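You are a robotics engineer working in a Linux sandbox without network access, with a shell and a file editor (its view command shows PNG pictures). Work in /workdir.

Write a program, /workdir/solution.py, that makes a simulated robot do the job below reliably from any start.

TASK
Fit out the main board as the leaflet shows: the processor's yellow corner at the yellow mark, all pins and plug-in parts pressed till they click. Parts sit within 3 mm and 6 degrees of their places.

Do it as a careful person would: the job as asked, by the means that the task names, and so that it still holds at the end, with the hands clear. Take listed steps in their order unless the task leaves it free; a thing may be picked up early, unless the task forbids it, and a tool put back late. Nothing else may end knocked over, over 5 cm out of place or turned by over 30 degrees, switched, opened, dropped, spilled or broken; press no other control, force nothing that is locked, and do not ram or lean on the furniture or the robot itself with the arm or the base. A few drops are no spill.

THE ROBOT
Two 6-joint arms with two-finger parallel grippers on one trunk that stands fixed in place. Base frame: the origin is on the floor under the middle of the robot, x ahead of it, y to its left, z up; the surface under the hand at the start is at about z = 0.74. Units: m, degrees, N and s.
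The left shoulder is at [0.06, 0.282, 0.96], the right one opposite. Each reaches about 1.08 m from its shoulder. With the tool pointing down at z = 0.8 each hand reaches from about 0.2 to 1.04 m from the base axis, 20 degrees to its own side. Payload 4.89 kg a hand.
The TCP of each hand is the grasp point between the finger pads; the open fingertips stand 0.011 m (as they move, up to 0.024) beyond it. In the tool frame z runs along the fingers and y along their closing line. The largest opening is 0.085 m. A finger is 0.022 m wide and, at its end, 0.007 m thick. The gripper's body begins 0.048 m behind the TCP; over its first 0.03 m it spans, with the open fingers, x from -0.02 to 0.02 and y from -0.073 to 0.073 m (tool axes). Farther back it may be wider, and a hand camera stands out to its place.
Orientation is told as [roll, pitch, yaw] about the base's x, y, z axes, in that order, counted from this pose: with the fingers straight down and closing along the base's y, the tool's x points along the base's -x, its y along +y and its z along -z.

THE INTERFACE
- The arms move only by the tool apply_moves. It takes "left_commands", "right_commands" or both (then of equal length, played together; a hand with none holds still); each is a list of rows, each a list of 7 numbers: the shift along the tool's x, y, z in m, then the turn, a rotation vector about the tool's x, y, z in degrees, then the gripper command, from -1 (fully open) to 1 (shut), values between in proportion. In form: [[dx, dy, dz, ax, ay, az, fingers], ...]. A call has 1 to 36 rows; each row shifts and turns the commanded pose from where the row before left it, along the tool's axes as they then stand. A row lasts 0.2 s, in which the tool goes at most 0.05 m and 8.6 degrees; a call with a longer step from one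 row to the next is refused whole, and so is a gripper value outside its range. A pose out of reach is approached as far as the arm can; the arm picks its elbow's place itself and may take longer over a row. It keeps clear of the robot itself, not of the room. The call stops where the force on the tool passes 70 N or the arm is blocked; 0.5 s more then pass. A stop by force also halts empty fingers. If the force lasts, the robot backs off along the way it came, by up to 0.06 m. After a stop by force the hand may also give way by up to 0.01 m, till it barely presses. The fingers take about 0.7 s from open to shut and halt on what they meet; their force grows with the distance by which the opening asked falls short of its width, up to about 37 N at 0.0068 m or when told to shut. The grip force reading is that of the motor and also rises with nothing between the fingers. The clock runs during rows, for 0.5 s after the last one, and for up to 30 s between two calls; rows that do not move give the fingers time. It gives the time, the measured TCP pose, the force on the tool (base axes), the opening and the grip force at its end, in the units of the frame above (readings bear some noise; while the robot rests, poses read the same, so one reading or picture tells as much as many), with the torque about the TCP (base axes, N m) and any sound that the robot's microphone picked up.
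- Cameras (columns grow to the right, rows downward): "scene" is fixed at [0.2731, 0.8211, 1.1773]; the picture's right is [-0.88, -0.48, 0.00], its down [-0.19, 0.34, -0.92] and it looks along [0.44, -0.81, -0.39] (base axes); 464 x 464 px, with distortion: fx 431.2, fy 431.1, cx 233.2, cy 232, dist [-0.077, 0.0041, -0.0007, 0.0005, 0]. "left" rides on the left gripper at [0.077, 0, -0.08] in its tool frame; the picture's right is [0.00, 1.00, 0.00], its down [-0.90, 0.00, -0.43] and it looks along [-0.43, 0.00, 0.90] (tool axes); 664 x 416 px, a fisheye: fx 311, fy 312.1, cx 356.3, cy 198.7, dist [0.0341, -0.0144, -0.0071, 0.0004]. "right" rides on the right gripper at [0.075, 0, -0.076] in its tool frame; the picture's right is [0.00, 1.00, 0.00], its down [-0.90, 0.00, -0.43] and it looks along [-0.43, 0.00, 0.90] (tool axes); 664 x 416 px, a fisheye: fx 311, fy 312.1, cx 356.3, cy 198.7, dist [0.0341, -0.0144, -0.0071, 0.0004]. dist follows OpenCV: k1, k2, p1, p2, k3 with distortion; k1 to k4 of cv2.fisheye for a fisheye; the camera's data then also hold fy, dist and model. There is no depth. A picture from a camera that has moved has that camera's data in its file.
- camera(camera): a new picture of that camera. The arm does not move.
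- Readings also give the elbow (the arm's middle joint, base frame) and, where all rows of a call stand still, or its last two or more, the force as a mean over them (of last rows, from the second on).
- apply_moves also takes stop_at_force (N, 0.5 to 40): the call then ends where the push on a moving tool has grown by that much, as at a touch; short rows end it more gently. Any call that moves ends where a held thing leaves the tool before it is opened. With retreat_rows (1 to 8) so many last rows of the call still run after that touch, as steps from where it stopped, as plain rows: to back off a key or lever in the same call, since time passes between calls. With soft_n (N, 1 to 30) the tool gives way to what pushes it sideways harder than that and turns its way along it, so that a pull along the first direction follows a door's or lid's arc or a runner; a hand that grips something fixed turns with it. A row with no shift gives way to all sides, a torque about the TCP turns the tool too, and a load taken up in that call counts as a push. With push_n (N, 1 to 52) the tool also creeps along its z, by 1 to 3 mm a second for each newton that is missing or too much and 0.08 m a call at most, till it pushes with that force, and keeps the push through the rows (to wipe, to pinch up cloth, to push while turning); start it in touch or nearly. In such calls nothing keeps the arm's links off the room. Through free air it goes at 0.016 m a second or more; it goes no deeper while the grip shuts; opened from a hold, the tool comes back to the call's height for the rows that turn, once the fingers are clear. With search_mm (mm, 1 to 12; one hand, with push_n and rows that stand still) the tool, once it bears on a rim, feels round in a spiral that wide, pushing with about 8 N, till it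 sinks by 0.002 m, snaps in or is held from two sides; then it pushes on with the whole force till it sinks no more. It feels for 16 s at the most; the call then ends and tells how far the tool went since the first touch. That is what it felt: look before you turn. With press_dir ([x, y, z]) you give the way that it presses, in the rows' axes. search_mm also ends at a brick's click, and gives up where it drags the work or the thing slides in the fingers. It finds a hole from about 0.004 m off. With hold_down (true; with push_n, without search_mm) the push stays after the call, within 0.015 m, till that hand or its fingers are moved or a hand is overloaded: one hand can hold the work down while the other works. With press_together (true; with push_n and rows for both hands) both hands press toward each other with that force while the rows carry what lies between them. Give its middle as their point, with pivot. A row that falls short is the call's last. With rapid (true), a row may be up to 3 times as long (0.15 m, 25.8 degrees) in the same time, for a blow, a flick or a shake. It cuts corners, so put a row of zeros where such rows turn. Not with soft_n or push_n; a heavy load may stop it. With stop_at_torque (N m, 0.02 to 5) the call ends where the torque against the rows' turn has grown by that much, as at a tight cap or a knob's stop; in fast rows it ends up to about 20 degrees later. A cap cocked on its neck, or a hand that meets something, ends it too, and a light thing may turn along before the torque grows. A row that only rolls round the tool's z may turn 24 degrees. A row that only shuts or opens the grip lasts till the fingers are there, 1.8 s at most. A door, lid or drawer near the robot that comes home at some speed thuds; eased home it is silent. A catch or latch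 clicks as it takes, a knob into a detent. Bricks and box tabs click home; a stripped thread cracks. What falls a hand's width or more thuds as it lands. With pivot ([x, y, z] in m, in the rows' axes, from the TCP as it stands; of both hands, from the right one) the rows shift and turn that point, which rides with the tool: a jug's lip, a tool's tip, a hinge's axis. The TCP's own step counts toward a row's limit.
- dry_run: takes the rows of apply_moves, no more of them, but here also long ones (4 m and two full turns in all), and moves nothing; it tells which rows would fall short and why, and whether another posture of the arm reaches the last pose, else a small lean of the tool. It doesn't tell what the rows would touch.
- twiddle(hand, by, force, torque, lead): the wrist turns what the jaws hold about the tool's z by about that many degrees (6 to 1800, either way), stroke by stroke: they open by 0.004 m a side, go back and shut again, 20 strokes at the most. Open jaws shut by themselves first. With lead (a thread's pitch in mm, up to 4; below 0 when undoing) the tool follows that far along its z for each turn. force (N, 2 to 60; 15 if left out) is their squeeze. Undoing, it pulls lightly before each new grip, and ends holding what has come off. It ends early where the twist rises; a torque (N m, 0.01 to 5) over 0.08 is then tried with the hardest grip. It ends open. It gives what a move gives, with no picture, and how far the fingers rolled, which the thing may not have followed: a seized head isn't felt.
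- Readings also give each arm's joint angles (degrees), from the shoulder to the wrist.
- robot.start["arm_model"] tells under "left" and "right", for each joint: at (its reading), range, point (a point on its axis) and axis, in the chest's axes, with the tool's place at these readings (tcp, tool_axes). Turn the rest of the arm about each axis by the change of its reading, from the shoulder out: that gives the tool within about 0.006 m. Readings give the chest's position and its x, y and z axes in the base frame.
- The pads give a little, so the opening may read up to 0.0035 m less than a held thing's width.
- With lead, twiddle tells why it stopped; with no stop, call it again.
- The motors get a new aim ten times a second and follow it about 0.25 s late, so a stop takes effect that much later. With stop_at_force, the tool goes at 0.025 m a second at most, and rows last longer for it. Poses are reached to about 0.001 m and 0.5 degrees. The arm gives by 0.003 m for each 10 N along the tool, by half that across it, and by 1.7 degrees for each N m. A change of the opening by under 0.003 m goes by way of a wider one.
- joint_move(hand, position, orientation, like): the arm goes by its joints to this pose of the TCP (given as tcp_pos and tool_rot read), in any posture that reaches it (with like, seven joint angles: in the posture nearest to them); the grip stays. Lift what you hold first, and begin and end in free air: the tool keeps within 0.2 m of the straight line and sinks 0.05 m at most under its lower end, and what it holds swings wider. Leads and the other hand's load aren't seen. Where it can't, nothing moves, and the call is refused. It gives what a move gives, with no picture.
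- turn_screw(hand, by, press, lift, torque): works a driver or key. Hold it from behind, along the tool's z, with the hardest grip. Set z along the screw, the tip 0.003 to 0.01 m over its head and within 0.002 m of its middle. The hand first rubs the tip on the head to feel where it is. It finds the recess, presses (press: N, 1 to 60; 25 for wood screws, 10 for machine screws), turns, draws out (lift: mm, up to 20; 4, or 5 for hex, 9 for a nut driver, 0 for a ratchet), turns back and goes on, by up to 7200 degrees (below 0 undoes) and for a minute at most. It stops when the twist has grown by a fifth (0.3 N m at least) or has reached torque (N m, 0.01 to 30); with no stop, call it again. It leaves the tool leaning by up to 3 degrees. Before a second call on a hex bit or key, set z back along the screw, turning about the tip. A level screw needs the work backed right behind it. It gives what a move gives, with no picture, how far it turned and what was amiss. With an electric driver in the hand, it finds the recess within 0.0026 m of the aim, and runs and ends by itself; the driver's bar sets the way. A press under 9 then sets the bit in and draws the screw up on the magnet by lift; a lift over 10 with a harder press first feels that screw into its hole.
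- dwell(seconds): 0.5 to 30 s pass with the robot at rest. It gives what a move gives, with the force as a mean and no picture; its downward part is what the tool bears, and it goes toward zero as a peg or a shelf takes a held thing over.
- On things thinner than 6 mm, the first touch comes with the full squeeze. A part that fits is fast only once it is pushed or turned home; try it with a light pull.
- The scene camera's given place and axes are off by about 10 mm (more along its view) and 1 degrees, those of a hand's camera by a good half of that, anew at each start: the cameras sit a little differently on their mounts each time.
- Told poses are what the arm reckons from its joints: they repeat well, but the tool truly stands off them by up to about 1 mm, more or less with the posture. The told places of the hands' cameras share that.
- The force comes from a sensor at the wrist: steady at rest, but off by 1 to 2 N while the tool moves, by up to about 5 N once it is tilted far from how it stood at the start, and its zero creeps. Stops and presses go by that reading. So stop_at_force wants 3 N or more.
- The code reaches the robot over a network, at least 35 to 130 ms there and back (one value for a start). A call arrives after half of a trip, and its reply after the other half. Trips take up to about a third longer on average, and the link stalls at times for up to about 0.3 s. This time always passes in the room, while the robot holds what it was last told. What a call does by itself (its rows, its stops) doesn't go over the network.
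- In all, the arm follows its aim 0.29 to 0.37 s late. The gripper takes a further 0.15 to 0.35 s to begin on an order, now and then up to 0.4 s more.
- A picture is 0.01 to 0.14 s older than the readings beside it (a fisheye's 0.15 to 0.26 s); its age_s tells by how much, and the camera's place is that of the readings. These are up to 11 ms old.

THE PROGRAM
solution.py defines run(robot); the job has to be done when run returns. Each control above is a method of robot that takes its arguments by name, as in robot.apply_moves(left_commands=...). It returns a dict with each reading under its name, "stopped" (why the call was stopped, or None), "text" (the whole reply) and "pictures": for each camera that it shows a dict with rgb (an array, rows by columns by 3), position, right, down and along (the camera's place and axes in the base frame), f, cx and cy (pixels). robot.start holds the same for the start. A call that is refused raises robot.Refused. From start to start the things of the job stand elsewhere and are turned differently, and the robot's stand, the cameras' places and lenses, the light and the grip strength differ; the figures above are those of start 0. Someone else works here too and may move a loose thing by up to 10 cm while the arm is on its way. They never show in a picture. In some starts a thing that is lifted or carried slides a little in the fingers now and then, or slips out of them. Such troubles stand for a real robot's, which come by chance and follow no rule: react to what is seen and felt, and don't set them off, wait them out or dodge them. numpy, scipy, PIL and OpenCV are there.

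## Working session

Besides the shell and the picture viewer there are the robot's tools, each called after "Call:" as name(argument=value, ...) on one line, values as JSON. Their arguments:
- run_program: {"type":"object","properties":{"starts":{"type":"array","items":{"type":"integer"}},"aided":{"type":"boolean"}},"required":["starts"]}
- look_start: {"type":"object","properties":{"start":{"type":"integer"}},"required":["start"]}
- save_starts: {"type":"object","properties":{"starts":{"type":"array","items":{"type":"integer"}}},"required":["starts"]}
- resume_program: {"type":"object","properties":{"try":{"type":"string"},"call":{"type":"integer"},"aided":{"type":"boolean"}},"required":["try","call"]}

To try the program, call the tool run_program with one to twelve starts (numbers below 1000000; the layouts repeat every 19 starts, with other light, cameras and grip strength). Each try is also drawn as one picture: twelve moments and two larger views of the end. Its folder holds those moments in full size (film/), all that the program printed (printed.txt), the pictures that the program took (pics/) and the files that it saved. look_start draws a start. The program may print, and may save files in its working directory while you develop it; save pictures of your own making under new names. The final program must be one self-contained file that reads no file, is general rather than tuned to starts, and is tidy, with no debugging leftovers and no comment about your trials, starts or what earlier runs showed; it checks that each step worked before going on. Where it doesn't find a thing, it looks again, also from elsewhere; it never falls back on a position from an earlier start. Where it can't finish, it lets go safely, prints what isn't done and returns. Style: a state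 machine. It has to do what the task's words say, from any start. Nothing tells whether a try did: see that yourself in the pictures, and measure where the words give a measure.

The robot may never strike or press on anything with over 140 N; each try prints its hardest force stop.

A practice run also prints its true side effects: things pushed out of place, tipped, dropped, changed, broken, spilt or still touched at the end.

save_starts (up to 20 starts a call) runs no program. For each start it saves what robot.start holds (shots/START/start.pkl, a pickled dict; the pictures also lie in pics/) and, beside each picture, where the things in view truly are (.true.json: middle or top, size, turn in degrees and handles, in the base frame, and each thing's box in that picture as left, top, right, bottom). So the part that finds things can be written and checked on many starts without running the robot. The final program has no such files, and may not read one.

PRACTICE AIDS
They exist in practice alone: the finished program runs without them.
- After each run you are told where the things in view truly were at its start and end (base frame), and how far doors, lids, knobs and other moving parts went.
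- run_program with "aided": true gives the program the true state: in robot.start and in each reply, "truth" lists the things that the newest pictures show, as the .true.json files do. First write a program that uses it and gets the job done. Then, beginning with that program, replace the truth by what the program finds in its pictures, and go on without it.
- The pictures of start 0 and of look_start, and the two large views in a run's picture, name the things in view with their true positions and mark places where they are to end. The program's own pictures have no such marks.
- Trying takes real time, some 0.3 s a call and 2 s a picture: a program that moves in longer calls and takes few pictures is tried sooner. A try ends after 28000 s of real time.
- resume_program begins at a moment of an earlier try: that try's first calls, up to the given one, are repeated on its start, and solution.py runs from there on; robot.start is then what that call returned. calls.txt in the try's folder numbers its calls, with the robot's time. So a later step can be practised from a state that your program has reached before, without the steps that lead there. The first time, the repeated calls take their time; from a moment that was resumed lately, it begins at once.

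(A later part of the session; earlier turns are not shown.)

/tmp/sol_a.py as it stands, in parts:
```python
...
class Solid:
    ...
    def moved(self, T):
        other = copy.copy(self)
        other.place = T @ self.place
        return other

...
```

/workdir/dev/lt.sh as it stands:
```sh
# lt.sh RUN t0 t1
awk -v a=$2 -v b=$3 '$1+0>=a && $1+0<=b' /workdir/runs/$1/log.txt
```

Call:
run_program(starts=[68,69,70,71,72,73,74,75,76,77], aided=true)

```text
start 68: the program ran to its end; ended at 2878 s after 1292 calls; force stops 0; side effects: none; picture: runs/025_start68/film.png
truly, at the start (base frame, m): main board middle [0.638, 0.04, 0.759], turned -94.0 degrees; processor middle [0.736, -0.172, 0.759], turned 0.0 degrees; finned cooler middle [0.445, -0.105, 0.757], turned -157.0 degrees; push pin middle [0.689, -0.16, 0.751], turned 121.0 degrees; push pin middle [0.651, -0.167, 0.766], turned 45.0 degrees; push pin middle [0.412, -0.21, 0.746], turned -164.0 degrees; push pin middle [0.349, -0.207, 0.746], turned -45.0 degrees; memory card middle [0.574, -0.225, 0.761], turned -90.0 degrees; memory card middle [0.609, -0.224, 0.761], turned -90.0 degrees; sound card middle [0.781, 0.324, 0.744], turned -51.0 degrees; network card middle [0.692, 0.259, 0.751], turned -69.0 degrees; square heat sink middle [0.801, 0.161, 0.75], turned -86.0 degrees; narrow heat sink middle [0.412, 0.269, 0.751], turned 156.0 degrees; disk module middle [0.566, 0.336, 0.766], turned -87.0 degrees; security module middle [0.569, 0.286, 0.76], turned -87.0 degrees; boot stick middle [0.571, 0.236, 0.766], turned -87.0 degrees
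truly, at the end (base frame, m): main board middle [0.638, 0.04, 0.759], turned -94.0 degrees; finned cooler middle [0.656, 0.003, 0.786], turned 86.0 degrees; push pin middle [0.616, -0.032, 0.783], turned 115.0 degrees; push pin middle [0.621, 0.043, 0.783], turned -110.0 degrees; push pin middle [0.69, -0.037, 0.782], turned -13.0 degrees; push pin middle [0.695, 0.038, 0.783], turned -80.0 degrees; memory card middle [0.562, 0.009, 0.777], turned -94.0 degrees; memory card middle [0.586, 0.007, 0.777], turned -94.0 degrees; sound card middle [0.69, 0.131, 0.793], turned -94.0 degrees; network card middle [0.699, 0.092, 0.793], turned -94.0 degrees; square heat sink middle [0.625, 0.097, 0.771], turned -4.0 degrees; narrow heat sink middle [0.653, -0.062, 0.772], turned 86.0 degrees; disk module middle [0.565, 0.141, 0.781], turned -94.0 degrees; security module middle [0.563, 0.103, 0.775], turned -93.0 degrees; boot stick middle [0.597, 0.141, 0.781], turned -94.0 degrees; start button block middle [0.59, 0.103, 0.773], turned -94.0 degrees
narrow heat sink: the narrow heat sink slipped out of the fingers
coin cell: the coin cell slipped out of the fingers
security module: the security module slipped out of the fingers
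memory card: the memory card slipped out of the fingers
memory card: the fingers did not close on the memory card as planned
memory card: the fingers did not close on the memory card as planned
memory card: the fingers did not close on the memory card as planned
memory card: the fingers did not close on the memory card as planned
memory card: the fingers did not close on the memory card as planned
memory card: there is no room to take the memory card
memory card: there is no room to take the memory card
memory card: the memory card is not to be seen
memory card: there is no room to take the memory card
sound card: the sound card slipped out of the fingers
network card: the network card slipped out of the fingers
The board is fitted out.

start 69: the program ran to its end; ended at 2392 s after 1112 calls; force stops 0; side effects: none; picture: runs/025_start69/film.png
truly, at the start (base frame, m): main board middle [0.686, 0.066, 0.759], turned 1.0 degrees; processor middle [0.913, -0.128, 0.759], turned -15.0 degrees; finned cooler middle [0.892, -0.208, 0.762], turned -105.0 degrees; push pin middle [0.818, -0.081, 0.751], turned -118.0 degrees; push pin middle [0.862, -0.114, 0.751], turned -55.0 degrees; push pin middle [0.803, -0.277, 0.747], turned -88.0 degrees; push pin middle [0.853, -0.295, 0.746], turned -66.0 degrees; memory card middle [0.743, -0.137, 0.761], turned -105.0 degrees; memory card middle [0.777, -0.146, 0.761], turned -105.0 degrees; sound card middle [0.941, 0.177, 0.744], turned 88.0 degrees; network card middle [0.994, 0.242, 0.742], turned 110.0 degrees; square heat sink middle [0.878, 0.027, 0.75], turned 39.0 degrees; narrow heat sink middle [0.949, 0.088, 0.751], turned 63.0 degrees; disk module middle [0.778, 0.318, 0.766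], turned -90.0 degrees; security module middle [0.778, 0.268, 0.76], turned -90.0 degrees; boot stick middle [0.778, 0.218, 0.766], turned -90.0 degrees
truly, at the end (base frame, m): main board middle [0.686, 0.066, 0.759], turned 1.0 degrees; finned cooler middle [0.722, 0.086, 0.786], turned -89.0 degrees; push pin middle [0.684, 0.123, 0.783], turned 81.0 degrees; push pin middle [0.685, 0.048, 0.783], turned -96.0 degrees; push pin middle [0.759, 0.124, 0.783], turned 132.0 degrees; push pin middle [0.76, 0.05, 0.783], turned -148.0 degrees; memory card middle [0.723, 0.027, 0.768], turned 1.0 degrees; memory card middle [0.708, 0.009, 0.767], turned 1.0 degrees; sound card middle [0.592, 0.11, 0.793], turned 1.0 degrees; network card middle [0.629, 0.123, 0.793], turned 1.0 degrees; square heat sink middle [0.63, 0.048, 0.771], turned -89.0 degrees; narrow heat sink middle [0.787, 0.09, 0.772], turned -179.0 degrees; disk module middle [0.591, -0.015, 0.781], turned 0.0 degrees; security module middle [0.629, -0.014, 0.775], turned 1.0 degrees; boot stick middle [0.589, 0.017, 0.781], turned 1.0 degrees; start button block middle [0.627, 0.013, 0.773], turned -179.0 degrees
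cooler: the cooler slipped out of the fingers
square heat sink: the square heat sink slipped out of the fingers
buzzer: the buzzer slipped out of the fingers
coin cell: the coin cell slipped out of the fingers
coin cell: the fingers did not close on the coin cell as planned
coin cell: the fingers did not close on the coin cell as planned
coin cell: there is no room to take the coin cell
coin cell: there is no room to take the coin cell
coin cell: the fingers did not close on the coin cell as planned
coin cell: the fingers did not close on the coin cell as planned
coin cell: the coin cell is not to be seen
coin cell: the coin cell is not to be seen
boot stick: the boot stick slipped out of the fingers
memory card: the memory card slipped out of the fingers
memory card: the fingers did not close on the memory card as planned
memory card: the memory card is not to be seen
memory card: the memory card is not to be seen
memory card: the memory card is not to be seen
memory card: the memory card is not to be seen
memory card: the memory card is not to be seen
memory card: the memory card is not to be seen
memory card: the memory card is not to be seen
memory card: the memory card is not to be seen
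sound card: the sound card slipped out of the fingers
The board is fitted out.

start 70: the program ran to its end; ended at 1696 s after 780 calls; force stops 0; side effects: none; picture: runs/025_start70/film.png
truly, at the start (base frame, m): main board middle [0.535, 0.026, 0.759], turned -90.0 degrees; processor middle [0.647, -0.136, 0.759], turned 0.0 degrees; finned cooler middle [0.376, -0.197, 0.757], turned -30.0 degrees; push pin middle [0.629, -0.193, 0.751], turned 122.0 degrees; push pin middle [0.593, -0.223, 0.751], turned 82.0 degrees; push pin middle [0.621, -0.254, 0.751], turned -73.0 degrees; push pin middle [0.725, -0.297, 0.746], turned 112.0 degrees; memory card middle [0.485, -0.188, 0.761], turned -90.0 degrees; memory card middle [0.52, -0.188, 0.761], turned -90.0 degrees; sound card middle [0.711, 0.069, 0.741], turned -80.0 degrees; network card middle [0.675, 0.253, 0.746], turned 179.0 degrees; square heat sink middle [0.723, 0.394, 0.75], turned 17.0 degrees; narrow heat sink middle [0.43, 0.293, 0.754], turned 111.0 degrees; disk module middle [0.51, 0.303, 0.766], turned -91.0 degrees; security module middle [0.509, 0.253, 0.76], turned -91.0 degrees; boot stick middle [0.508, 0.203, 0.766], turned -91.0 degrees
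truly, at the end (base frame, m): main board middle [0.535, 0.026, 0.759], turned -90.0 degrees; finned cooler middle [0.555, -0.01, 0.786], turned -1.0 degrees; push pin middle [0.517, 0.027, 0.783], turned 105.0 degrees; push pin middle [0.592, 0.027, 0.783], turned 8.0 degrees; push pin middle [0.592, -0.048, 0.782], turned -38.0 degrees; push pin middle [0.517, -0.047, 0.783], turned -83.0 degrees; memory card middle [0.461, -0.01, 0.777], turned -90.0 degrees; memory card middle [0.485, -0.01, 0.777], turned -90.0 degrees; sound card middle [0.581, 0.119, 0.793], turned -91.0 degrees; network card middle [0.593, 0.081, 0.793], turned -90.0 degrees; square heat sink middle [0.518, 0.082, 0.771], turned -1.0 degrees; narrow heat sink middle [0.556, -0.075, 0.772], turned -90.0 degrees; disk module middle [0.456, 0.122, 0.781], turned -91.0 degrees; security module middle [0.456, 0.084, 0.775], turned -91.0 degrees; boot stick middle [0.488, 0.124, 0.781], turned -91.0 degrees; start button block middle [0.483, 0.086, 0.773], turned -91.0 degrees
cooler: the cooler slipped out of the fingers
push pin: the push pin slipped out of the fingers
square heat sink: the fingers did not close on the square heat sink as planned
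square heat sink: the square heat sink slipped out of the fingers
coin cell: the coin cell slipped out of the fingers
The board is fitted out.

start 71: the program ran to its end; ended at 1640 s after 741 calls; force stops 0; side effects: none; picture: runs/025_start71/film.png
truly, at the start (base frame, m): main board middle [0.62, 0.04, 0.759], turned -90.0 degrees; processor middle [0.586, -0.146, 0.759], turned 14.0 degrees; finned cooler middle [0.659, -0.227, 0.762], turned 84.0 degrees; push pin middle [0.502, -0.162, 0.766], turned 104.0 degrees; push pin middle [0.53, -0.164, 0.751], turned 93.0 degrees; push pin middle [0.409, -0.223, 0.749], turned -85.0 degrees; push pin middle [0.421, -0.265, 0.749], turned -28.0 degrees; memory card middle [0.442, -0.236, 0.761], turned -76.0 degrees; memory card middle [0.476, -0.228, 0.761], turned -76.0 degrees; sound card middle [0.766, 0.337, 0.741], turned -72.0 degrees; network card middle [0.775, 0.16, 0.742], turned -178.0 degrees; square heat sink middle [0.667, 0.366, 0.75], turned -83.0 degrees; narrow heat sink middle [0.416, -0.018, 0.751], turned 79.0 degrees; disk module middle [0.578, 0.318, 0.766], turned -90.0 degrees; security module middle [0.578, 0.268, 0.76], turned -90.0 degrees; boot stick middle [0.578, 0.218, 0.766], turned -90.0 degrees
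truly, at the end (base frame, m): main board middle [0.62, 0.04, 0.759], turned -90.0 degrees; finned cooler middle [0.64, 0.004, 0.786], turned -90.0 degrees; push pin middle [0.602, 0.041, 0.783], turned -61.0 degrees; push pin middle [0.677, 0.041, 0.783], turned -74.0 degrees; push pin middle [0.677, -0.034, 0.783], turned 19.0 degrees; push pin middle [0.602, -0.034, 0.783], turned 165.0 degrees; memory card middle [0.546, 0.004, 0.777], turned -90.0 degrees; memory card middle [0.57, 0.004, 0.777], turned -90.0 degrees; sound card middle [0.665, 0.134, 0.793], turned -90.0 degrees; network card middle [0.677, 0.096, 0.793], turned -90.0 degrees; square heat sink middle [0.603, 0.096, 0.771], turned 180.0 degrees; narrow heat sink middle [0.642, -0.061, 0.772], turned -90.0 degrees; disk module middle [0.541, 0.136, 0.781], turned -90.0 degrees; security module middle [0.541, 0.098, 0.775], turned -90.0 degrees; boot stick middle [0.573, 0.138, 0.781], turned -90.0 degrees; start button block middle [0.568, 0.1, 0.773], turned 90.0 degrees
processor: the processor slipped out of the fingers
cooler: the cooler slipped out of the fingers
square heat sink: the square heat sink slipped out of the fingers
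square heat sink: the square heat sink slipped out of the fingers
switch: the switch slipped out of the fingers
buzzer: the buzzer slipped out of the fingers
coin cell: the coin cell slipped out of the fingers
disk module: the disk module slipped out of the fingers
security module: the security module slipped out of the fingers
network card: the network card slipped out of the fingers
The board is fitted out.

start 72: the program ran to its end; ended at 1780 s after 821 calls; force stops 0; side effects: none; picture: runs/025_start72/film.png
truly, at the start (base frame, m): main board middle [0.529, 0.042, 0.759], turned -88.0 degrees; processor middle [0.663, -0.133, 0.759], turned -1.0 degrees; finned cooler middle [0.679, -0.23, 0.762], turned 85.0 degrees; push pin middle [0.554, -0.157, 0.751], turned 157.0 degrees; push pin middle [0.47, -0.172, 0.749], turned -125.0 degrees; push pin middle [0.411, -0.162, 0.746], turned 115.0 degrees; push pin middle [0.43, -0.33, 0.746], turned -124.0 degrees; memory card middle [0.501, -0.183, 0.761], turned -91.0 degrees; memory card middle [0.536, -0.184, 0.761], turned -91.0 degrees; sound card middle [0.778, 0.277, 0.741], turned -56.0 degrees; network card middle [0.659, 0.236, 0.751], turned -158.0 degrees; square heat sink middle [0.374, 0.275, 0.75], turned -70.0 degrees; narrow heat sink middle [0.344, 0.203, 0.751], turned 133.0 degrees; disk module middle [0.528, 0.318, 0.766], turned -90.0 degrees; security module middle [0.528, 0.268, 0.76], turned -90.0 degrees; boot stick middle [0.528, 0.218, 0.766], turned -90.0 degrees
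truly, at the end (base frame, m): main board middle [0.529, 0.042, 0.759], turned -88.0 degrees; finned cooler middle [0.55, 0.007, 0.786], turned -88.0 degrees; push pin middle [0.587, 0.046, 0.783], turned 9.0 degrees; push pin middle [0.515, -0.032, 0.783], turned 82.0 degrees; push pin middle [0.512, 0.043, 0.783], turned -5.0 degrees; push pin middle [0.59, -0.03, 0.783], turned -70.0 degrees; memory card middle [0.457, 0.003, 0.777], turned -88.0 degrees; memory card middle [0.481, 0.004, 0.777], turned -88.0 degrees; sound card middle [0.571, 0.138, 0.793], turned -88.0 degrees; network card middle [0.584, 0.1, 0.793], turned -87.0 degrees; square heat sink middle [0.51, 0.097, 0.771], turned -178.0 degrees; narrow heat sink middle [0.555, -0.058, 0.772], turned 92.0 degrees; disk module middle [0.446, 0.135, 0.781], turned -88.0 degrees; security module middle [0.448, 0.097, 0.775], turned -88.0 degrees; boot stick middle [0.478, 0.138, 0.781], turned -88.0 degrees; start button block middle [0.475, 0.1, 0.773], turned 93.0 degrees
cooler: the cooler slipped out of the fingers
cooler: the cooler slipped out of the fingers
narrow heat sink: the narrow heat sink slipped out of the fingers
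coin cell: the coin cell slipped out of the fingers
coin cell: the coin cell slipped out of the fingers
coin cell: the fingers did not close on the coin cell as planned
coin cell: there is no room to take the coin cell
sound card: the sound card slipped out of the fingers
network card: the network card slipped out of the fingers
The board is fitted out.

start 73: the program ran to its end; ended at 2022 s after 887 calls; force stops 0; side effects: none; picture: runs/025_start73/film.png
truly, at the start (base frame, m): main board middle [0.584, 0.031, 0.759], turned -92.0 degrees; processor middle [0.697, -0.136, 0.759], turned 0.0 degrees; finned cooler middle [0.776, -0.248, 0.76], turned -54.0 degrees; push pin middle [0.623, -0.219, 0.751], turned -18.0 degrees; push pin middle [0.638, -0.153, 0.751], turned -65.0 degrees; push pin middle [0.671, -0.293, 0.746], turned 30.0 degrees; push pin middle [0.614, -0.289, 0.746], turned -159.0 degrees; memory card middle [0.535, -0.188, 0.761], turned -90.0 degrees; memory card middle [0.57, -0.188, 0.761], turned -90.0 degrees; sound card middle [0.773, 0.114, 0.741], turned -49.0 degrees; network card middle [0.78, 0.324, 0.744], turned -151.0 degrees; square heat sink middle [0.686, 0.342, 0.755], turned 94.0 degrees; narrow heat sink middle [0.491, 0.264, 0.754], turned 71.0 degrees; disk module middle [0.578, 0.318, 0.766], turned -90.0 degrees; security module middle [0.578, 0.268, 0.76], turned -90.0 degrees; boot stick middle [0.578, 0.218, 0.766], turned -90.0 degrees
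truly, at the end (base frame, m): main board middle [0.584, 0.031, 0.759], turned -92.0 degrees; finned cooler middle [0.602, -0.006, 0.786], turned 178.0 degrees; push pin middle [0.563, -0.042, 0.783], turned 70.0 degrees; push pin middle [0.638, -0.045, 0.783], turned 82.0 degrees; push pin middle [0.566, 0.033, 0.783], turned -78.0 degrees; push pin middle [0.641, 0.03, 0.783], turned 159.0 degrees; memory card middle [0.508, -0.002, 0.777], turned -92.0 degrees; memory card middle [0.532, -0.003, 0.777], turned -92.0 degrees; sound card middle [0.633, 0.123, 0.793], turned -92.0 degrees; network card middle [0.643, 0.085, 0.793], turned -92.0 degrees; square heat sink middle [0.569, 0.088, 0.771], turned -92.0 degrees; narrow heat sink middle [0.602, -0.071, 0.772], turned -92.0 degrees; disk module middle [0.508, 0.13, 0.781], turned -92.0 degrees; security module middle [0.507, 0.092, 0.775], turned -92.0 degrees; boot stick middle [0.54, 0.131, 0.781], turned -92.0 degrees; start button block middle [0.534, 0.093, 0.773], turned 88.0 degrees
processor: the processor slipped out of the fingers
processor: the processor slipped out of the fingers
cooler: the cooler slipped out of the fingers
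push pin: the push pin slipped out of the fingers
push pin: the fingers did not close on the push pin as planned
push pin: the fingers did not close on the push pin as planned
push pin: the fingers did not close on the push pin as planned
push pin: the push pin slipped out of the fingers
narrow heat sink: the narrow heat sink slipped out of the fingers
coin cell: the coin cell slipped out of the fingers
disk module: the disk module slipped out of the fingers
memory card: the memory card slipped out of the fingers
memory card: the memory card slipped out of the fingers
The board is fitted out.

start 74: the program ran to its end; ended at 1790 s after 789 calls; force stops 0; side effects: none; picture: runs/025_start74/film.png
truly, at the start (base frame, m): main board middle [0.704, 0.129, 0.759], turned -92.0 degrees; processor middle [0.797, -0.071, 0.759], turned 1.0 degrees; finned cooler middle [0.798, -0.153, 0.762], turned -89.0 degrees; push pin middle [0.724, -0.129, 0.751], turned 92.0 degrees; push pin middle [0.601, -0.104, 0.747], turned -54.0 degrees; push pin middle [0.569, -0.157, 0.747], turned -177.0 degrees; push pin middle [0.59, -0.188, 0.746], turned 66.0 degrees; memory card middle [0.636, -0.125, 0.761], turned -89.0 degrees; memory card middle [0.671, -0.125, 0.761], turned -89.0 degrees; sound card middle [0.79, 0.38, 0.751], turned 126.0 degrees; network card middle [0.589, 0.317, 0.745], turned -41.0 degrees; square heat sink middle [0.892, 0.477, 0.75], turned -46.0 degrees; narrow heat sink middle [0.521, 0.059, 0.751], turned -123.0 degrees; disk module middle [0.678, 0.418, 0.766], turned -90.0 degrees; security module middle [0.678, 0.368, 0.76], turned -90.0 degrees; boot stick middle [0.678, 0.318, 0.766], turned -90.0 degrees
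truly, at the end (base frame, m): main board middle [0.704, 0.129, 0.759], turned -92.0 degrees; finned cooler middle [0.723, 0.093, 0.786], turned 178.0 degrees; push pin middle [0.762, 0.129, 0.783], turned -105.0 degrees; push pin middle [0.684, 0.056, 0.783], turned -164.0 degrees; push pin middle [0.687, 0.131, 0.783], turned -88.0 degrees; push pin middle [0.759, 0.054, 0.783], turned 118.0 degrees; memory card middle [0.629, 0.096, 0.777], turned -92.0 degrees; memory card middle [0.653, 0.095, 0.777], turned -92.0 degrees; sound card middle [0.753, 0.222, 0.793], turned -92.0 degrees; network card middle [0.763, 0.183, 0.793], turned -92.0 degrees; square heat sink middle [0.689, 0.186, 0.771], turned -2.0 degrees; narrow heat sink middle [0.723, 0.028, 0.772], turned 88.0 degrees; disk module middle [0.628, 0.228, 0.781], turned -92.0 degrees; security module middle [0.627, 0.19, 0.775], turned -92.0 degrees; boot stick middle [0.66, 0.229, 0.781], turned -91.0 degrees; start button block middle [0.654, 0.191, 0.773], turned 89.0 degrees
push pin: the push pin slipped out of the fingers
narrow heat sink: the narrow heat sink slipped out of the fingers
square heat sink: the fingers did not close on the square heat sink as planned
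square heat sink: the square heat sink slipped out of the fingers
coin cell: the coin cell slipped out of the fingers
security module: the security module slipped out of the fingers
memory card: the memory card slipped out of the fingers
sound card: the sound card slipped out of the fingers
network card: the network card slipped out of the fingers
The board is fitted out.

start 75: the program ran to its end; ended at 1299 s after 597 calls; force stops 0; side effects: none; picture: runs/025_start75/film.png
truly, at the start (base frame, m): main board middle [0.659, 0.047, 0.759], turned -91.0 degrees; processor middle [0.675, -0.131, 0.759], turned 1.0 degrees; finned cooler middle [0.749, -0.223, 0.761], turned 7.0 degrees; push pin middle [0.583, -0.176, 0.751], turned 24.0 degrees; push pin middle [0.629, -0.248, 0.751], turned 94.0 degrees; push pin middle [0.513, -0.297, 0.746], turned -61.0 degrees; push pin middle [0.627, -0.3, 0.746], turned 120.0 degrees; memory card middle [0.514, -0.187, 0.761], turned -89.0 degrees; memory card middle [0.549, -0.186, 0.761], turned -89.0 degrees; sound card middle [0.716, 0.321, 0.749], turned 109.0 degrees; network card middle [0.672, 0.267, 0.778], turned 180.0 degrees; square heat sink middle [0.428, 0.139, 0.75], turned -61.0 degrees; narrow heat sink middle [0.82, 0.33, 0.751], turned -177.0 degrees; disk module middle [0.578, 0.318, 0.766], turned -90.0 degrees; security module middle [0.578, 0.268, 0.76], turned -90.0 degrees; boot stick middle [0.578, 0.218, 0.766], turned -90.0 degrees
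truly, at the end (base frame, m): main board middle [0.659, 0.047, 0.759], turned -91.0 degrees; finned cooler middle [0.679, 0.011, 0.786], turned -91.0 degrees; push pin middle [0.716, 0.048, 0.783], turned 37.0 degrees; push pin middle [0.716, -0.028, 0.783], turned 143.0 degrees; push pin middle [0.642, 0.049, 0.783], turned -85.0 degrees; push pin middle [0.641, -0.026, 0.783], turned 110.0 degrees; memory card middle [0.585, 0.012, 0.777], turned -91.0 degrees; memory card middle [0.609, 0.012, 0.777], turned -91.0 degrees; sound card middle [0.706, 0.141, 0.793], turned -91.0 degrees; network card middle [0.717, 0.102, 0.793], turned -90.0 degrees; square heat sink middle [0.643, 0.103, 0.771], turned -1.0 degrees; narrow heat sink middle [0.68, -0.054, 0.772], turned 90.0 degrees; disk module middle [0.581, 0.144, 0.781], turned -91.0 degrees; security module middle [0.581, 0.106, 0.775], turned -91.0 degrees; boot stick middle [0.613, 0.145, 0.781], turned -91.0 degrees; start button block middle [0.608, 0.108, 0.773], turned -91.0 degrees
push pin: the push pin slipped out of the fingers
coin cell: the coin cell slipped out of the fingers
sound card: the sound card slipped out of the fingers
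network card: the network card slipped out of the fingers
The board is fitted out.

start 76: the program ran to its end; ended at 2713 s after 1332 calls; force stops 0; side effects: none; picture: runs/025_start76/film.png
truly, at the start (base frame, m): main board middle [0.656, 0.044, 0.759], turned -173.0 degrees; processor middle [0.781, -0.128, 0.759], turned -3.0 degrees; finned cooler middle [0.81, -0.219, 0.762], turned 4.0 degrees; push pin middle [0.724, -0.131, 0.751], turned -105.0 degrees; push pin middle [0.715, -0.104, 0.751], turned -102.0 degrees; push pin middle [0.729, -0.237, 0.751], turned -39.0 degrees; push pin middle [0.676, -0.289, 0.746], turned -177.0 degrees; memory card middle [0.617, -0.171, 0.761], turned -93.0 degrees; memory card middle [0.652, -0.173, 0.761], turned -93.0 degrees; sound card middle [0.943, 0.311, 0.741], turned 175.0 degrees; network card middle [0.758, 0.363, 0.745], turned -150.0 degrees; square heat sink middle [0.878, 0.048, 0.75], turned 154.0 degrees; narrow heat sink middle [0.562, 0.355, 0.751], turned -62.0 degrees; disk module middle [0.678, 0.318, 0.766], turned -90.0 degrees; security module middle [0.678, 0.268, 0.76], turned -90.0 degrees; boot stick middle [0.678, 0.218, 0.766], turned -90.0 degrees
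truly, at the end (base frame, m): main board middle [0.656, 0.043, 0.759], turned -173.0 degrees; finned cooler middle [0.622, 0.019, 0.786], turned -173.0 degrees; push pin middle [0.581, 0.052, 0.783], turned -98.0 degrees; push pin middle [0.664, -0.013, 0.783], turned 40.0 degrees; push pin middle [0.59, -0.023, 0.783], turned 10.0 degrees; push pin middle [0.655, 0.061, 0.783], turned 82.0 degrees; memory card middle [0.611, 0.112, 0.777], turned -173.0 degrees; memory card middle [0.614, 0.089, 0.777], turned -173.0 degrees; sound card middle [0.755, 0.01, 0.793], turned -173.0 degrees; network card middle [0.718, -0.007, 0.793], turned -172.0 degrees; square heat sink middle [0.709, 0.067, 0.771], turned -83.0 degrees; narrow heat sink middle [0.558, 0.009, 0.772], turned -173.0 degrees; disk module middle [0.742, 0.133, 0.781], turned -173.0 degrees; security module middle [0.704, 0.129, 0.775], turned -173.0 degrees; boot stick middle [0.747, 0.102, 0.781], turned -173.0 degrees; start button block middle [0.709, 0.102, 0.773], turned -172.0 degrees
processor: the processor slipped out of the fingers
cooler: the cooler slipped out of the fingers
push pin: the push pin slipped out of the fingers
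square heat sink: the square heat sink slipped out of the fingers
switch: the switch slipped out of the fingers
coin cell: the coin cell slipped out of the fingers
coin cell: the coin cell is not to be seen
coin cell: the fingers met something on their way to the coin cell
coin cell: the coin cell is not to be seen
coin cell: the coin cell is not to be seen
coin cell: the coin cell is not to be seen
disk module: the disk module slipped out of the fingers
boot stick: the boot stick slipped out of the fingers
security module: the security module slipped out of the fingers
The board is fitted out.

start 77: the program ran to its end; ended at 1582 s after 706 calls; force stops 0; side effects: none; picture: runs/025_start77/film.png
truly, at the start (base frame, m): main board middle [0.579, 0.036, 0.759], turned -92.0 degrees; processor middle [0.703, -0.132, 0.759], turned 0.0 degrees; finned cooler middle [0.683, -0.272, 0.761], turned 0.0 degrees; push pin middle [0.618, -0.126, 0.766], turned 90.0 degrees; push pin middle [0.504, -0.155, 0.747], turned -71.0 degrees; push pin middle [0.654, -0.161, 0.751], turned -138.0 degrees; push pin middle [0.604, -0.224, 0.751], turned -53.0 degrees; memory card middle [0.54, -0.182, 0.761], turned -90.0 degrees; memory card middle [0.575, -0.183, 0.761], turned -90.0 degrees; sound card middle [0.771, 0.335, 0.742], turned -56.0 degrees; network card middle [0.713, 0.204, 0.75], turned 148.0 degrees; square heat sink middle [0.759, 0.012, 0.75], turned -30.0 degrees; narrow heat sink middle [0.625, 0.349, 0.755], turned 152.0 degrees; disk module middle [0.586, 0.316, 0.766], turned -90.0 degrees; security module middle [0.587, 0.266, 0.76], turned -90.0 degrees; boot stick middle [0.587, 0.216, 0.766], turned -90.0 degrees
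truly, at the end (base frame, m): main board middle [0.579, 0.036, 0.759], turned -92.0 degrees; finned cooler middle [0.598, -0.001, 0.786], turned -2.0 degrees; push pin middle [0.561, 0.038, 0.783], turned 118.0 degrees; push pin middle [0.559, -0.038, 0.783], turned -170.0 degrees; push pin middle [0.634, -0.04, 0.783], turned -170.0 degrees; push pin middle [0.636, 0.036, 0.783], turned -16.0 degrees; memory card middle [0.504, 0.002, 0.777], turned -92.0 degrees; memory card middle [0.528, 0.001, 0.777], turned -91.0 degrees; sound card middle [0.627, 0.129, 0.793], turned -92.0 degrees; network card middle [0.638, 0.09, 0.793], turned -92.0 degrees; square heat sink middle [0.563, 0.092, 0.771], turned -1.0 degrees; narrow heat sink middle [0.598, -0.066, 0.772], turned 88.0 degrees; disk module middle [0.502, 0.134, 0.781], turned -92.0 degrees; security module middle [0.501, 0.096, 0.775], turned -92.0 degrees; boot stick middle [0.534, 0.135, 0.781], turned -92.0 degrees; start button block middle [0.528, 0.097, 0.773], turned 88.0 degrees
processor: the processor slipped out of the fingers
push pin: the fingers did not close on the push pin as planned
push pin: the fingers did not close on the push pin as planned
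narrow heat sink: the narrow heat sink slipped out of the fingers
square heat sink: the square heat sink slipped out of the fingers
buzzer: the buzzer slipped out of the fingers
coin cell: the coin cell slipped out of the fingers
security module: the security module slipped out of the fingers
memory card: the memory card slipped out of the fingers
sound card: the sound card slipped out of the fingers
The board is fitted out.
```

```bash
cd /workdir; python3 dev/drops.py '025_*' | cut -c1-420; grep -c "DROP [a-z ]* at" runs/025_*/log.txt | tr '\n' ' '; echo; sh dev/lt.sh 025_start69 0 9999 | grep -n "memory" | head -5 | cut -c1-200
```

```text
025_start68 t2878 snaps 16   *narrow he, *coin cell, *security , *memory ca[1027-1614 r2 n1 sv1 sd6], memory ca[1614-2611 r8 n13 sv4 sd0], *sound car, *network c
025_start69 t2392 snaps 13   cooler[143-226 r1 n0 sv0 sd0], *square he, *buzzer, *coin cell[846-1291 r9 n2 sv4 sd0 SKIPPED], *boot stic, *memory ca[1457-1934 r6 n0 sv4 sd0 SKIPPED], memory ca[1934-2133 r4 n0 sv4 sd0 SKIPPED], *sound car
025_start70 t1696 snaps 15   *cooler, push pin[308-415 r1 n0 sv0 sd0], *square he[631-831 r2 n0 sv0 sd0], *coin cell
025_start71 t1640 snaps 16   *processor, cooler[190-281 r1 n0 sv0 sd0], *square he[640-812 r2 n0 sv0 sd0], *switch[812-945 r1 n1 sv0 sd0], *buzzer, *coin cell, *disk modu, *security , *network c
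025_start72 t1780 snaps 15   *cooler[153-277 r2 n0 sv0 sd0], *narrow he, *coin cell[860-1269 r4 n4 sv1 sd1], sound car[1523-1634 r1 n0 sv0 sd0], network c[1634-1736 r1 n0 sv0 sd0]
025_start73 t2022 snaps 15   *processor[83-304 r2 n1 sv0 sd0], *cooler, *push pin[564-770 r2 n1 sv0 sd0], *push pin[770-1016 r3 n1 sv0 sd1], *narrow he, *coin cell, disk modu[1481-1589 r1 n0 sv0 sd0], *memory ca, *memory ca
025_start74 t1790 snaps 15   *push pin, *narrow he, *square he[696-827 r2 n0 sv0 sd0], *coin cell[960-1195 r1 n1 sv0 sd1], *security , *memory ca, *sound car, *network c
025_start75 t1299 snaps 16   *push pin, *coin cell, *sound car, *network c
025_start76 t2713 snaps 15   *processor[82-324 r1 n2 sv0 sd2], *cooler, *push pin, *square he, *switch, *coin cell[1049-2131 r6 n1 sv12 sd1 SKIPPED], *disk modu, boot stic[2243-2361 r1 n0 sv0 sd0], *security 
025_start77 t1582 snaps 16   *processor, push pin[442-652 r2 n2 sv0 sd0], *narrow he, *square he, *buzzer, *coin cell, *security , *memory ca, *sound car
runs/025_start68/log.txt:6 runs/025_start69/log.txt:6 runs/025_start70/log.txt:3 runs/025_start71/log.txt:8 runs/025_start72/log.txt:3 runs/025_start73/log.txt:8 runs/025_start74/log.txt:8 runs/025_start75/log.txt:4 runs/025_start76/log.txt:8 runs/025_start77/log.txt:8 
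527: 1457.3 #674 == CHOOSE  [('memory card', (35, -50, 0.9))] cpu 285 mem 401
537: 1479.2 #683      lift memory card 0.3
540: 1485.7 #685 DROP memory card at (765.3 -98.5 815.3)
543: 1491.9 #689   RECOVER the memory card slipped out of the fingers 
558: 1535.9 #704      lift memory card 0.8
```

```bash
cd /workdir; cat > dev/step.sh <<'E'
# step.sh RUN name : log lines of the steps with that name
awk -v n="$2" '/== CHOOSE/{on=index($0,"[(\047" n)>0} on' /workdir/runs/$1/log.txt | grep -v "3 {} moved.*/[0-9.]*  *$\|anchor\|APPROACH\|LOOK\|CARRY" | sed 's/; the commanded.*//; s/stopped in row//; s/(left hand): //; s/(right hand): //; s/stop_at_force/sf/'
E
sh dev/step.sh 025_start70 coin | cut -c1-200 | head -50; echo; sh dev/step.sh 025_start73 coin | cut -c1-200 | head -50
```

```text
  923.6 #417 == CHOOSE  [('coin cell', (-99, -20, 0.6))] cpu 174 mem 468
  923.6 #417    plan left 6.7 [w3 tip(-0,0,12) v4.1 t0 g6.5 s0.0 c4.5]
  933.9 #422    sight True held (0.1 -0.4 1.2)(0.0 0.2 0.2) ev49 score 0.46/44
  933.9 #422    plan left 6.3 [w3 tip(-0,0,12) v4.1 t0 g6.5 s0.0 c4.0]
  933.9 #422   PICK  
  938.4 #424      l 7 {'sf': 5} moved (-0.1 0.0 -27.5)  F (-0.4 1.4 -0.8) op 16.3/16.2  
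  942.6 #426      lift coin cell 0.6
  942.6 #426   ALIGN  w3 tip(0,0,12) v4.1 t0 g6.5 s0.0 c2.1
  944.9 #427 DROP coin cell at (515.2 124.9 809.8)
  950.8 #431   RECOVER the coin cell slipped out of the fingers 
  950.8 #431   SEARCH  
  955.7 #435    seek (515.5 124.7 755.0) (567.5 108.2 763.1) ev50 score 0.60/64
  955.7 #435    plan left 39.1 [w20 tip(-0,-1,20) v3.7 t22 g4.0 s0.7 c17.1]
  967.3 #440    sight True  (0.1 0.1 -1.7)(-3.0 -8.8 -175.7) ev51 score 0.52/61
  967.3 #440    plan left 39.3 [w20 tip(0,2,1) v2.5 t29 g4.0 s0.0 c17.3]
  967.3 #440   PICK  
  972.5 #442      l 7 {'sf': 5} moved (-4.7 -12.6 -24.2)  F (1.3 0.2 0.9) op 27.9/28.0  7 TOUCH
  973.7 #443      l 4 {'sf': 4} moved (0.0 -0.2 0.1)  F (0.6 0.1 0.5) op 27.9/28.0  3 TOUCH
  978.7 #446      lift coin cell 0.5
  978.7 #446   SET_DOWN  
  984.8 #448      l 12 {'sf': 3.5} moved (0.8 0.4 -26.7) at (-161.0 -12.1 -19.1)(-94.0 -47.4 -95.1) F (0.9 0.8 0.1) op 19.6/0.0  11 TOUCH
  988.3 #450    plan left 34.4 [w20 tip(0,0,1) v2.4 t14 g6.5 s0.2 c18.1] HO [w3 tip(-7,0,20) v3.7 t45 g6.5 s0.0 c7.3]
  996.4 #454    sight True  (0.4 0.0 0.0)(0.3 -0.9 -69.0) ev52 score 0.52/51
  996.4 #454    plan left 34.9 [w20 tip(0,0,1) v2.4 t13 g6.5 s0.2 c18.6] HO [w3 tip(-7,0,20) v3.7 t45 g6.5 s0.0 c7.3]
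 1000.5 #456    sight True  (0.2 0.2 -0.1)(-0.2 -0.0 -115.6) ev53 score 0.49/68
 1000.5 #456    plan left 35.1 [w20 tip(0,0,1) v2.4 t13 g6.5 s0.2 c18.9] HO [w3 tip(-7,0,20) v3.7 t45 g6.5 s0.0 c7.3]
 1004.7 #458    sight True  (0.0 0.3 -0.3)(-1.4 1.2 -1.8) ev54 score 0.51/73
 1004.7 #458    plan left 37.0 [w20 tip(0,0,1) v2.4 t11 g6.5 s0.6 c20.7] HO [w3 tip(-7,0,20) v3.7 t45 g6.5 s0.0 c7.3]
 1004.7 #458   PICK  
 1009.7 #460      l 7 {'sf': 5} moved (3.0 3.1 -24.7)  F (1.0 1.3 -0.7) op 32.5/32.6  
 1011.2 #461      l 4 {'sf': 4} moved (-0.1 -0.2 -1.0)  F (0.3 1.2 -0.4) op 32.5/32.6  4 TOUCH
 1016.5 #464      lift coin cell 1.3
 1016.5 #464   HAND_OVER  w3 tip(-7,0,20) v3.7 t45 g6.5 s0.0 c7.3
 1027.2 #470    load True (0.0 0.1 -0.2)(0.1 -0.1 0.0) ev55 score 0.54/38
 1030.6 #472      r 6 {'sf': 4} moved (0.4 12.4 -15.7)  F (-0.7 0.1 1.8) op 13.1/13.2  
 1037.7 #475   ALIGN  w3 tip(-7,0,20) v3.7 t45 g6.5 s0.0 c7.3
 1050.1 #481    load True (0.1 0.4 0.6)(0.0 -0.1 -0.0) ev56 score 0.44/20
 1050.1 #481   SEAT  
 1055.7 #483      r 11 {'sf': 4} moved (-0.2 -0.4 -12.7) at (0.0 -0.6 0.6)(0.2 0.2 -0.0) F (-1.2 1.1 4.2) op 3.2/0.0  
 1057.7 #484      r 7 {'push_n': 13, 'soft_n': 2} moved (0.0 0.2 -0.3) at (0.3 -0.7 0.2)(-0.3 -0.2 0.2) F (-2.1 1.1 13.5) op 3.2/0.0  
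 1059.6 #485      r 6 {'push_n': 22, 'soft_n': 4} moved (0.1 0.4 -0.8) at (0.5 -0.1 -0.6)(0.1 -0.5 0.3) F (-1.6 1.7 22.9) op 3.2/0.0  
 1059.6 #485   RELEASE  
 1064.0 #487   VERIFY  
 1064.0 #489    fitted coin cell beside 0.2 height -0.2 tilt 0.4 (-0.1 -0.2 -0.2)(0.4 0.1 -0.7) ev57 score 0.62/40
 1064.0 #489   PRESS  
 1076.9 #493      r 8 {'sf': 4} moved (-0.6 -0.4 -11.5)  F (0.6 -0.5 2.5) op 0.0/0.0  7 TOUCH
 1079.2 #494      r 8 {'push_n': 27.0} moved (1.1 1.1 -1.8)  F (-2.9 -1.8 27.4) op 0.0/0.0  
 1081.1 #495   VERIFY  
 1081.1 #497    fitted coin cell beside 0.2 height -0.5 tilt 0.5 (-0.1 -0.1 -0.5)(0.3 -0.5 -0.0) ev58 score 0.42/16
 1081.1 #497   PRESS  

 1311.6 #575 == CHOOSE  [('coin cell', (-99, -20, 0.6))] cpu 237 mem 486
 1311.6 #575    plan left 7.0 [w3 tip(0,-0,12) v4.1 t0 g6.5 s0.0 c4.7]
 1328.6 #581    sight True held (-0.7 -0.7 1.5)(-0.0 -0.3 1.1) ev64 score 0.48/42
 1328.6 #581    plan left 6.3 [w3 tip(0,-0,12) v4.1 t0 g6.5 s0.0 c4.0]
 1328.6 #581   PICK  
 1333.5 #583      l 7 {'sf': 5} moved (0.3 -0.7 -28.4)  F (0.3 0.4 -0.1) op 16.0/16.2  
 1337.8 #585      lift coin cell 0.7
 1337.8 #585   ALIGN  w3 tip(0,0,12) v4.1 t0 g6.5 s0.0 c2.4
 1340.1 #586 DROP coin cell at (566.1 129.0 809.3)
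 1346.3 #590   RECOVER the coin cell slipped out of the fingers 
 1346.3 #590   SEARCH  
 1351.4 #594    seek (565.9 128.9 755.0) (574.1 127.9 772.4) ev65 score 0.66/58
 1351.4 #594    plan right 29.8 [w20 tip(-0,-3,1) v2.9 t4 g6.5 s0.1 c17.0] HO [w3 tip(7,-0,16) v4.0 t30 g6.5 s0.0 c4.3]
 1371.5 #600    sight True  (1.3 -0.5 -0.7)(-2.3 1.4 -117.7) ev66 score 0.53/51
 1371.5 #600    plan right 36.2 [w20 tip(-0,-3,1) v2.9 t6 g1.6 s0.0 c23.4] HO [w3 tip(7,-0,16) v4.0 t30 g6.5 s0.0 c4.3]
 1378.5 #603    sight True  (-0.1 -0.2 0.1)(-0.1 0.4 -3.1) ev67 score 0.55/74
 1378.5 #603    plan right 33.7 [w20 tip(-0,-5,1) v4.6 t7 g1.6 s0.0 c20.9] HO [w3 tip(7,-0,16) v4.0 t30 g6.5 s0.0 c4.3]
 1378.5 #603   PICK  
 1385.0 #605      r 7 {'sf': 5} moved (-3.5 0.4 -27.4)  F (-1.2 1.0 0.1) op 23.6/23.2  
 1389.1 #607      lift coin cell 0.0
 1389.1 #607   HAND_OVER  w3 tip(7,-0,16) v4.0 t30 g6.5 s0.0 c4.3
 1399.6 #613    load True (0.4 -0.0 0.3)(0.1 0.0 -0.0) ev68 score 0.55/39
 1403.0 #615      l 5 {'sf': 4} moved (0.8 -13.9 -13.8)  F (-1.1 0.8 -1.4) op 12.8/13.2  
 1410.1 #618   ALIGN  w3 tip(7,-0,16) v4.0 t30 g6.5 s0.0 c4.2
 1420.3 #623    load False (0.0 0.0 0.0)(0.0 0.0 0.0) ev69 score 0.22/17
 1420.3 #623   ALIGN  w3 tip(7,-0,16) v4.0 t30 g6.5 s0.0 c4.2
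 1423.3 #626    load True (0.3 0.3 4.0)(1.0 -0.4 -0.2) ev70 score 0.41/17
 1423.3 #626   SEAT  
 1429.1 #628      l 12 {'sf': 4} moved (0.4 0.7 -11.1) at (-0.1 0.1 3.1)(-0.1 0.1 0.1) F (-0.6 0.2 0.0) op 3.2/0.0  10 TOUCH
 1431.3 #629      l 7 {'push_n': 13, 'soft_n': 2} moved (-0.2 0.1 -0.1) at (-0.1 0.1 3.0)(-0.3 -0.1 0.1) F (-0.5 0.2 12.6) op 3.2/0.0  
 1433.2 #630      l 6 {'push_n': 22, 'soft_n': 4} moved (0.0 0.1 -0.1) at (-0.1 0.1 2.9)(-0.4 -0.2 0.1) F (-1.9 0.2 20.2) op 3.2/0.0  
 1433.2 #630   RELEASE  
 1437.5 #632   VERIFY  
 1437.5 #634    fitted coin cell beside 0.4 height 0.5 tilt 0.9 (-0.0 0.4 0.5)(-0.9 -0.2 -0.4) ev71 score 0.58/44
 1437.5 #634   PRESS  
 1451.8 #638      l 8 {'sf': 4} moved (-0.6 -1.1 -12.2)  F (-0.1 0.8 1.0) op 0.0/0.0  7 TOUCH
 1454.2 #639      l 8 {'push_n': 27.0} moved (0.9 -0.5 -2.0)  F (-3.3 -0.3 24.3) op 0.0/0.0  
 1456.4 #640   VERIFY  
 1461.5 #643    fitted coin cell beside 0.5 height -0.4 tilt 1.0 (-0.0 0.5 -0.4)(-1.0 0.2 0.0) ev72 score 0.50/27
 1461.5 #643   PRESS  
 1470.0 #646      l 8 {'sf': 4} moved (0.7 0.2 -12.1)  F (0.0 0.4 0.8) op 0.0/0.0  6 TOUCH
 1472.4 #647      l 8 {'push_n': 34.0} moved (1.2 -0.8 -1.6)  F (-5.7 -0.6 36.3) op 0.0/0.0  
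 1474.3 #648   VERIFY  
 1481.0 #651    fitted coin cell beside 0.6 height -0.2 tilt 1.4 (0.0 0.6 -0.2)(-1.2 -0.6 0.8) ev73 score 0.47/26
```

```bash
cd /workdir; for s in 68 71 75 77 72 74; do echo "--- $s"; sh dev/step.sh 025_start$s coin | grep "DROP\|seek\|snap\|HAND_OVER\|SET_DOWN\|NUDGE\|fitted\|push_n\|ALIGN\|RECOVER" | cut -c1-170 | head -24; done; grep -l "DROP coin" runs/017_*/log.txt
```

```text
--- 68
  784.3 #346   ALIGN  w3 tip(-0,-0,11) v4.1 t0 g6.5 s0.0 c2.5
  791.7 #348 DROP coin cell at (623.8 139.2 810.5)
  797.9 #352   RECOVER the coin cell slipped out of the fingers 
  802.1 #356    seek (623.8 139.4 755.0) (623.7 138.9 779.9) ev39 score 0.54/40
  810.4 #361    fitted coin cell beside 0.3 height 9.2 tilt 1.2 (-0.2 -0.2 9.2)(0.4 -1.2 -1.5) ev40 score 0.48/63
  825.0 #365      l 8 {'push_n': 27.0} moved (1.9 -0.3 -7.8)  F (-4.1 0.8 25.9) op 0.0/0.0  ['heard: snap']
  833.6 #369    fitted coin cell beside 0.2 height -0.5 tilt 0.2 (-0.2 -0.0 -0.5)(0.1 -0.2 -0.1) ev41 score 0.60/33
--- 71
 1042.0 #472   ALIGN  w3 tip(-0,0,12) v4.1 t0 g6.5 s0.0 c2.3
 1049.7 #474 DROP coin cell at (599.8 138.7 810.7)
 1055.7 #478   RECOVER the coin cell slipped out of the fingers 
 1060.7 #482    seek (599.6 139.0 755.0) (599.4 138.7 778.8) ev54 score 0.52/35
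 1071.0 #487    fitted coin cell beside 0.2 height 7.9 tilt 0.3 (-0.2 -0.0 7.9)(0.0 -0.3 0.2) ev55 score 0.52/50
 1086.5 #491      l 8 {'push_n': 27.0} moved (0.8 -0.2 -7.0)  F (-3.4 1.7 27.5) op 0.0/0.0  ['heard: snap']
 1094.3 #495    fitted coin cell beside 0.1 height -0.8 tilt 0.3 (0.1 -0.1 -0.8)(0.2 0.3 0.4) ev56 score 0.56/31
--- 75
  757.3 #352   ALIGN  w3 tip(-0,-0,12) v4.1 t0 g6.5 s0.0 c2.3
  764.2 #354 DROP coin cell at (639.6 146.8 810.1)
  770.5 #358   RECOVER the coin cell slipped out of the fingers 
  775.7 #362    seek (639.5 147.2 755.0) (639.9 145.8 778.9) ev44 score 0.55/47
  784.4 #367    fitted coin cell beside 0.3 height 8.3 tilt 0.1 (-0.3 -0.1 8.3)(0.1 0.1 -0.2) ev45 score 0.43/53
  798.8 #371      l 8 {'push_n': 27.0} moved (1.0 0.0 -7.6)  F (-4.8 0.2 26.8) op 0.0/0.0  ['heard: snap']
  807.0 #375    fitted coin cell beside 0.2 height -0.7 tilt 0.1 (0.2 -0.0 -0.7)(0.1 0.0 0.6) ev46 score 0.56/31
--- 77
 1048.9 #462   ALIGN  w3 tip(-0,-0,12) v4.1 t0 g6.5 s0.0 c2.3
 1050.8 #463 DROP coin cell at (562.4 135.6 810.1)
 1056.7 #467   RECOVER the coin cell slipped out of the fingers 
 1061.5 #471    seek (562.4 135.6 755.0) (562.0 134.7 779.1) ev53 score 0.52/48
 1070.2 #476    fitted coin cell beside 0.1 height 8.0 tilt 1.2 (-0.1 -0.0 7.9)(0.1 1.2 -0.2) ev54 score 0.53/48
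 1084.4 #480      l 8 {'push_n': 27.0} moved (0.7 -1.1 -7.4)  F (-4.9 1.7 28.1) op 0.0/0.0  ['heard: snap']
 1092.7 #484    fitted coin cell beside 0.1 height -0.4 tilt 0.2 (0.1 -0.0 -0.4)(-0.0 -0.2 0.5) ev55 score 0.52/30
--- 72
  879.9 #403   RECOVER the coin cell slipped out of the fingers 
  886.2 #408    seek (482.6 218.2 755.0) (482.7 217.0 754.6) ev46 score 0.45/29
  905.7 #417   ALIGN  w3 tip(-0,0,13) v4.1 t0 g6.5 s0.0 c2.0
  907.6 #418 DROP coin cell at (505.3 140.0 810.7)
  913.9 #422   RECOVER the coin cell slipped out of the fingers 
  928.0 #428    seek (504.8 140.2 755.0) (564.4 175.5 740.7) ev48 score 0.58/37
  936.8 #432   NUDGE  
  944.7 #435      l 4 {'push_n': 4, 'soft_n': 6} moved (6.1 5.9 0.1)  F (-1.7 -1.1 3.6) op 0.0/0.0  
  953.9 #440   NUDGE  
  961.8 #443      l 4 {'push_n': 4, 'soft_n': 6} moved (10.4 4.1 0.8)  F (-3.2 -2.7 4.8) op 0.0/0.0  
  990.3 #458   RECOVER the fingers did not close on the coin cell as planned 
 1064.8 #499   NUDGE  
 1074.8 #503      l 4 {'push_n': 4, 'soft_n': 6} moved (-8.1 0.6 -0.1)  F (3.0 -3.3 2.5) op 0.0/0.0  
 1103.5 #515   NUDGE  
 1103.5 #515   RECOVER there is no room to take the coin cell 
 1141.5 #531   SET_DOWN  
 1184.4 #549   HAND_OVER  w3 tip(-7,0,20) v3.7 t45 g6.5 s0.0 c7.5
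 1206.9 #560   ALIGN  w3 tip(-7,0,19) v3.7 t45 g6.5 s0.0 c7.5
 1226.8 #569      r 7 {'push_n': 13, 'soft_n': 2} moved (0.0 0.0 -0.4) at (0.1 0.1 0.2)(0.3 -0.3 0.2) F (-0.4 2.5 13.3) op 3.3/0.0  
 1228.7 #570      r 6 {'push_n': 22, 'soft_n': 4} moved (0.4 0.2 -0.5) at (0.5 0.5 -0.2)(0.6 -0.3 0.3) F (-3.1 1.2 21.7) op 3.3/0.0  
 1233.2 #574    fitted coin cell beside 0.4 height 0.5 tilt 0.8 (0.1 -0.4 0.5)(0.8 -0.0 -0.1) ev66 score 0.61/31
 1249.5 #580      r 8 {'push_n': 27.0} moved (1.0 1.9 -1.6)  F (-1.4 1.4 24.2) op 0.0/0.0  
 1251.6 #583    fitted coin cell beside 0.2 height -0.3 tilt 0.4 (-0.2 -0.2 -0.3)(0.3 -0.3 0.2) ev67 score 0.50/18
 1258.5 #586      r 8 {'push_n': 34.0} moved (1.1 1.9 -1.7)  F (-2.0 -0.3 35.7) op 0.0/0.0  
--- 74
  981.1 #436   ALIGN  w3 tip(0,-0,12) v4.1 t0 g6.5 s0.0 c2.2
  988.6 #438 DROP coin cell at (687.0 228.2 810.7)
  994.5 #442   RECOVER the coin cell slipped out of the fingers 
  999.3 #446    seek (687.1 228.3 755.0) (711.9 211.0 761.2) ev49 score 0.68/52
 1006.2 #450   NUDGE  
 1015.7 #453      l 11 {'push_n': 4, 'soft_n': 6} moved (30.3 -21.9 -0.4)  F (-4.2 3.1 6.2) op 0.0/0.0  
 1056.2 #472   SET_DOWN  
 1101.8 #491   HAND_OVER  w3 tip(7,-0,16) v4.0 t30 g6.5 s0.0 c4.2
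 1124.5 #502   ALIGN  w3 tip(6,-0,16) v4.0 t30 g6.5 s0.0 c4.3
 1142.1 #510      l 7 {'push_n': 13, 'soft_n': 2} moved (0.1 -0.1 -0.1) at (-0.2 0.4 0.4)(-0.1 0.2 -0.2) F (-0.5 -0.5 13.1) op 3.1/0.0  
 1144.0 #511      l 6 {'push_n': 22, 'soft_n': 4} moved (0.0 0.1 0.0) at (-0.1 0.5 0.4)(-0.2 0.1 -0.1) F (-3.0 -0.8 23.0) op 3.1/0.0  
 1148.1 #515    fitted coin cell beside 0.2 height 0.4 tilt 0.8 (-0.1 0.2 0.4)(-0.4 -0.7 0.0) ev59 score 0.58/43
 1165.4 #520      l 8 {'push_n': 27.0} moved (1.0 -0.4 -1.1)  F (-2.8 0.0 27.0) op 0.0/0.0  
 1173.9 #524    fitted coin cell beside 0.1 height 0.1 tilt 0.6 (-0.1 0.1 0.1)(-0.2 -0.6 0.2) ev60 score 0.57/40
 1186.8 #528      l 8 {'push_n': 34.0} moved (1.2 -0.4 -1.7)  F (-3.7 -0.1 34.2) op 0.0/0.0  
 1194.8 #532    fitted coin cell beside 0.4 height 0.0 tilt 0.9 (-0.3 0.2 -0.0)(-0.5 -0.8 -0.2) ev61 score 0.49/29
runs/017_start38/log.txt
```

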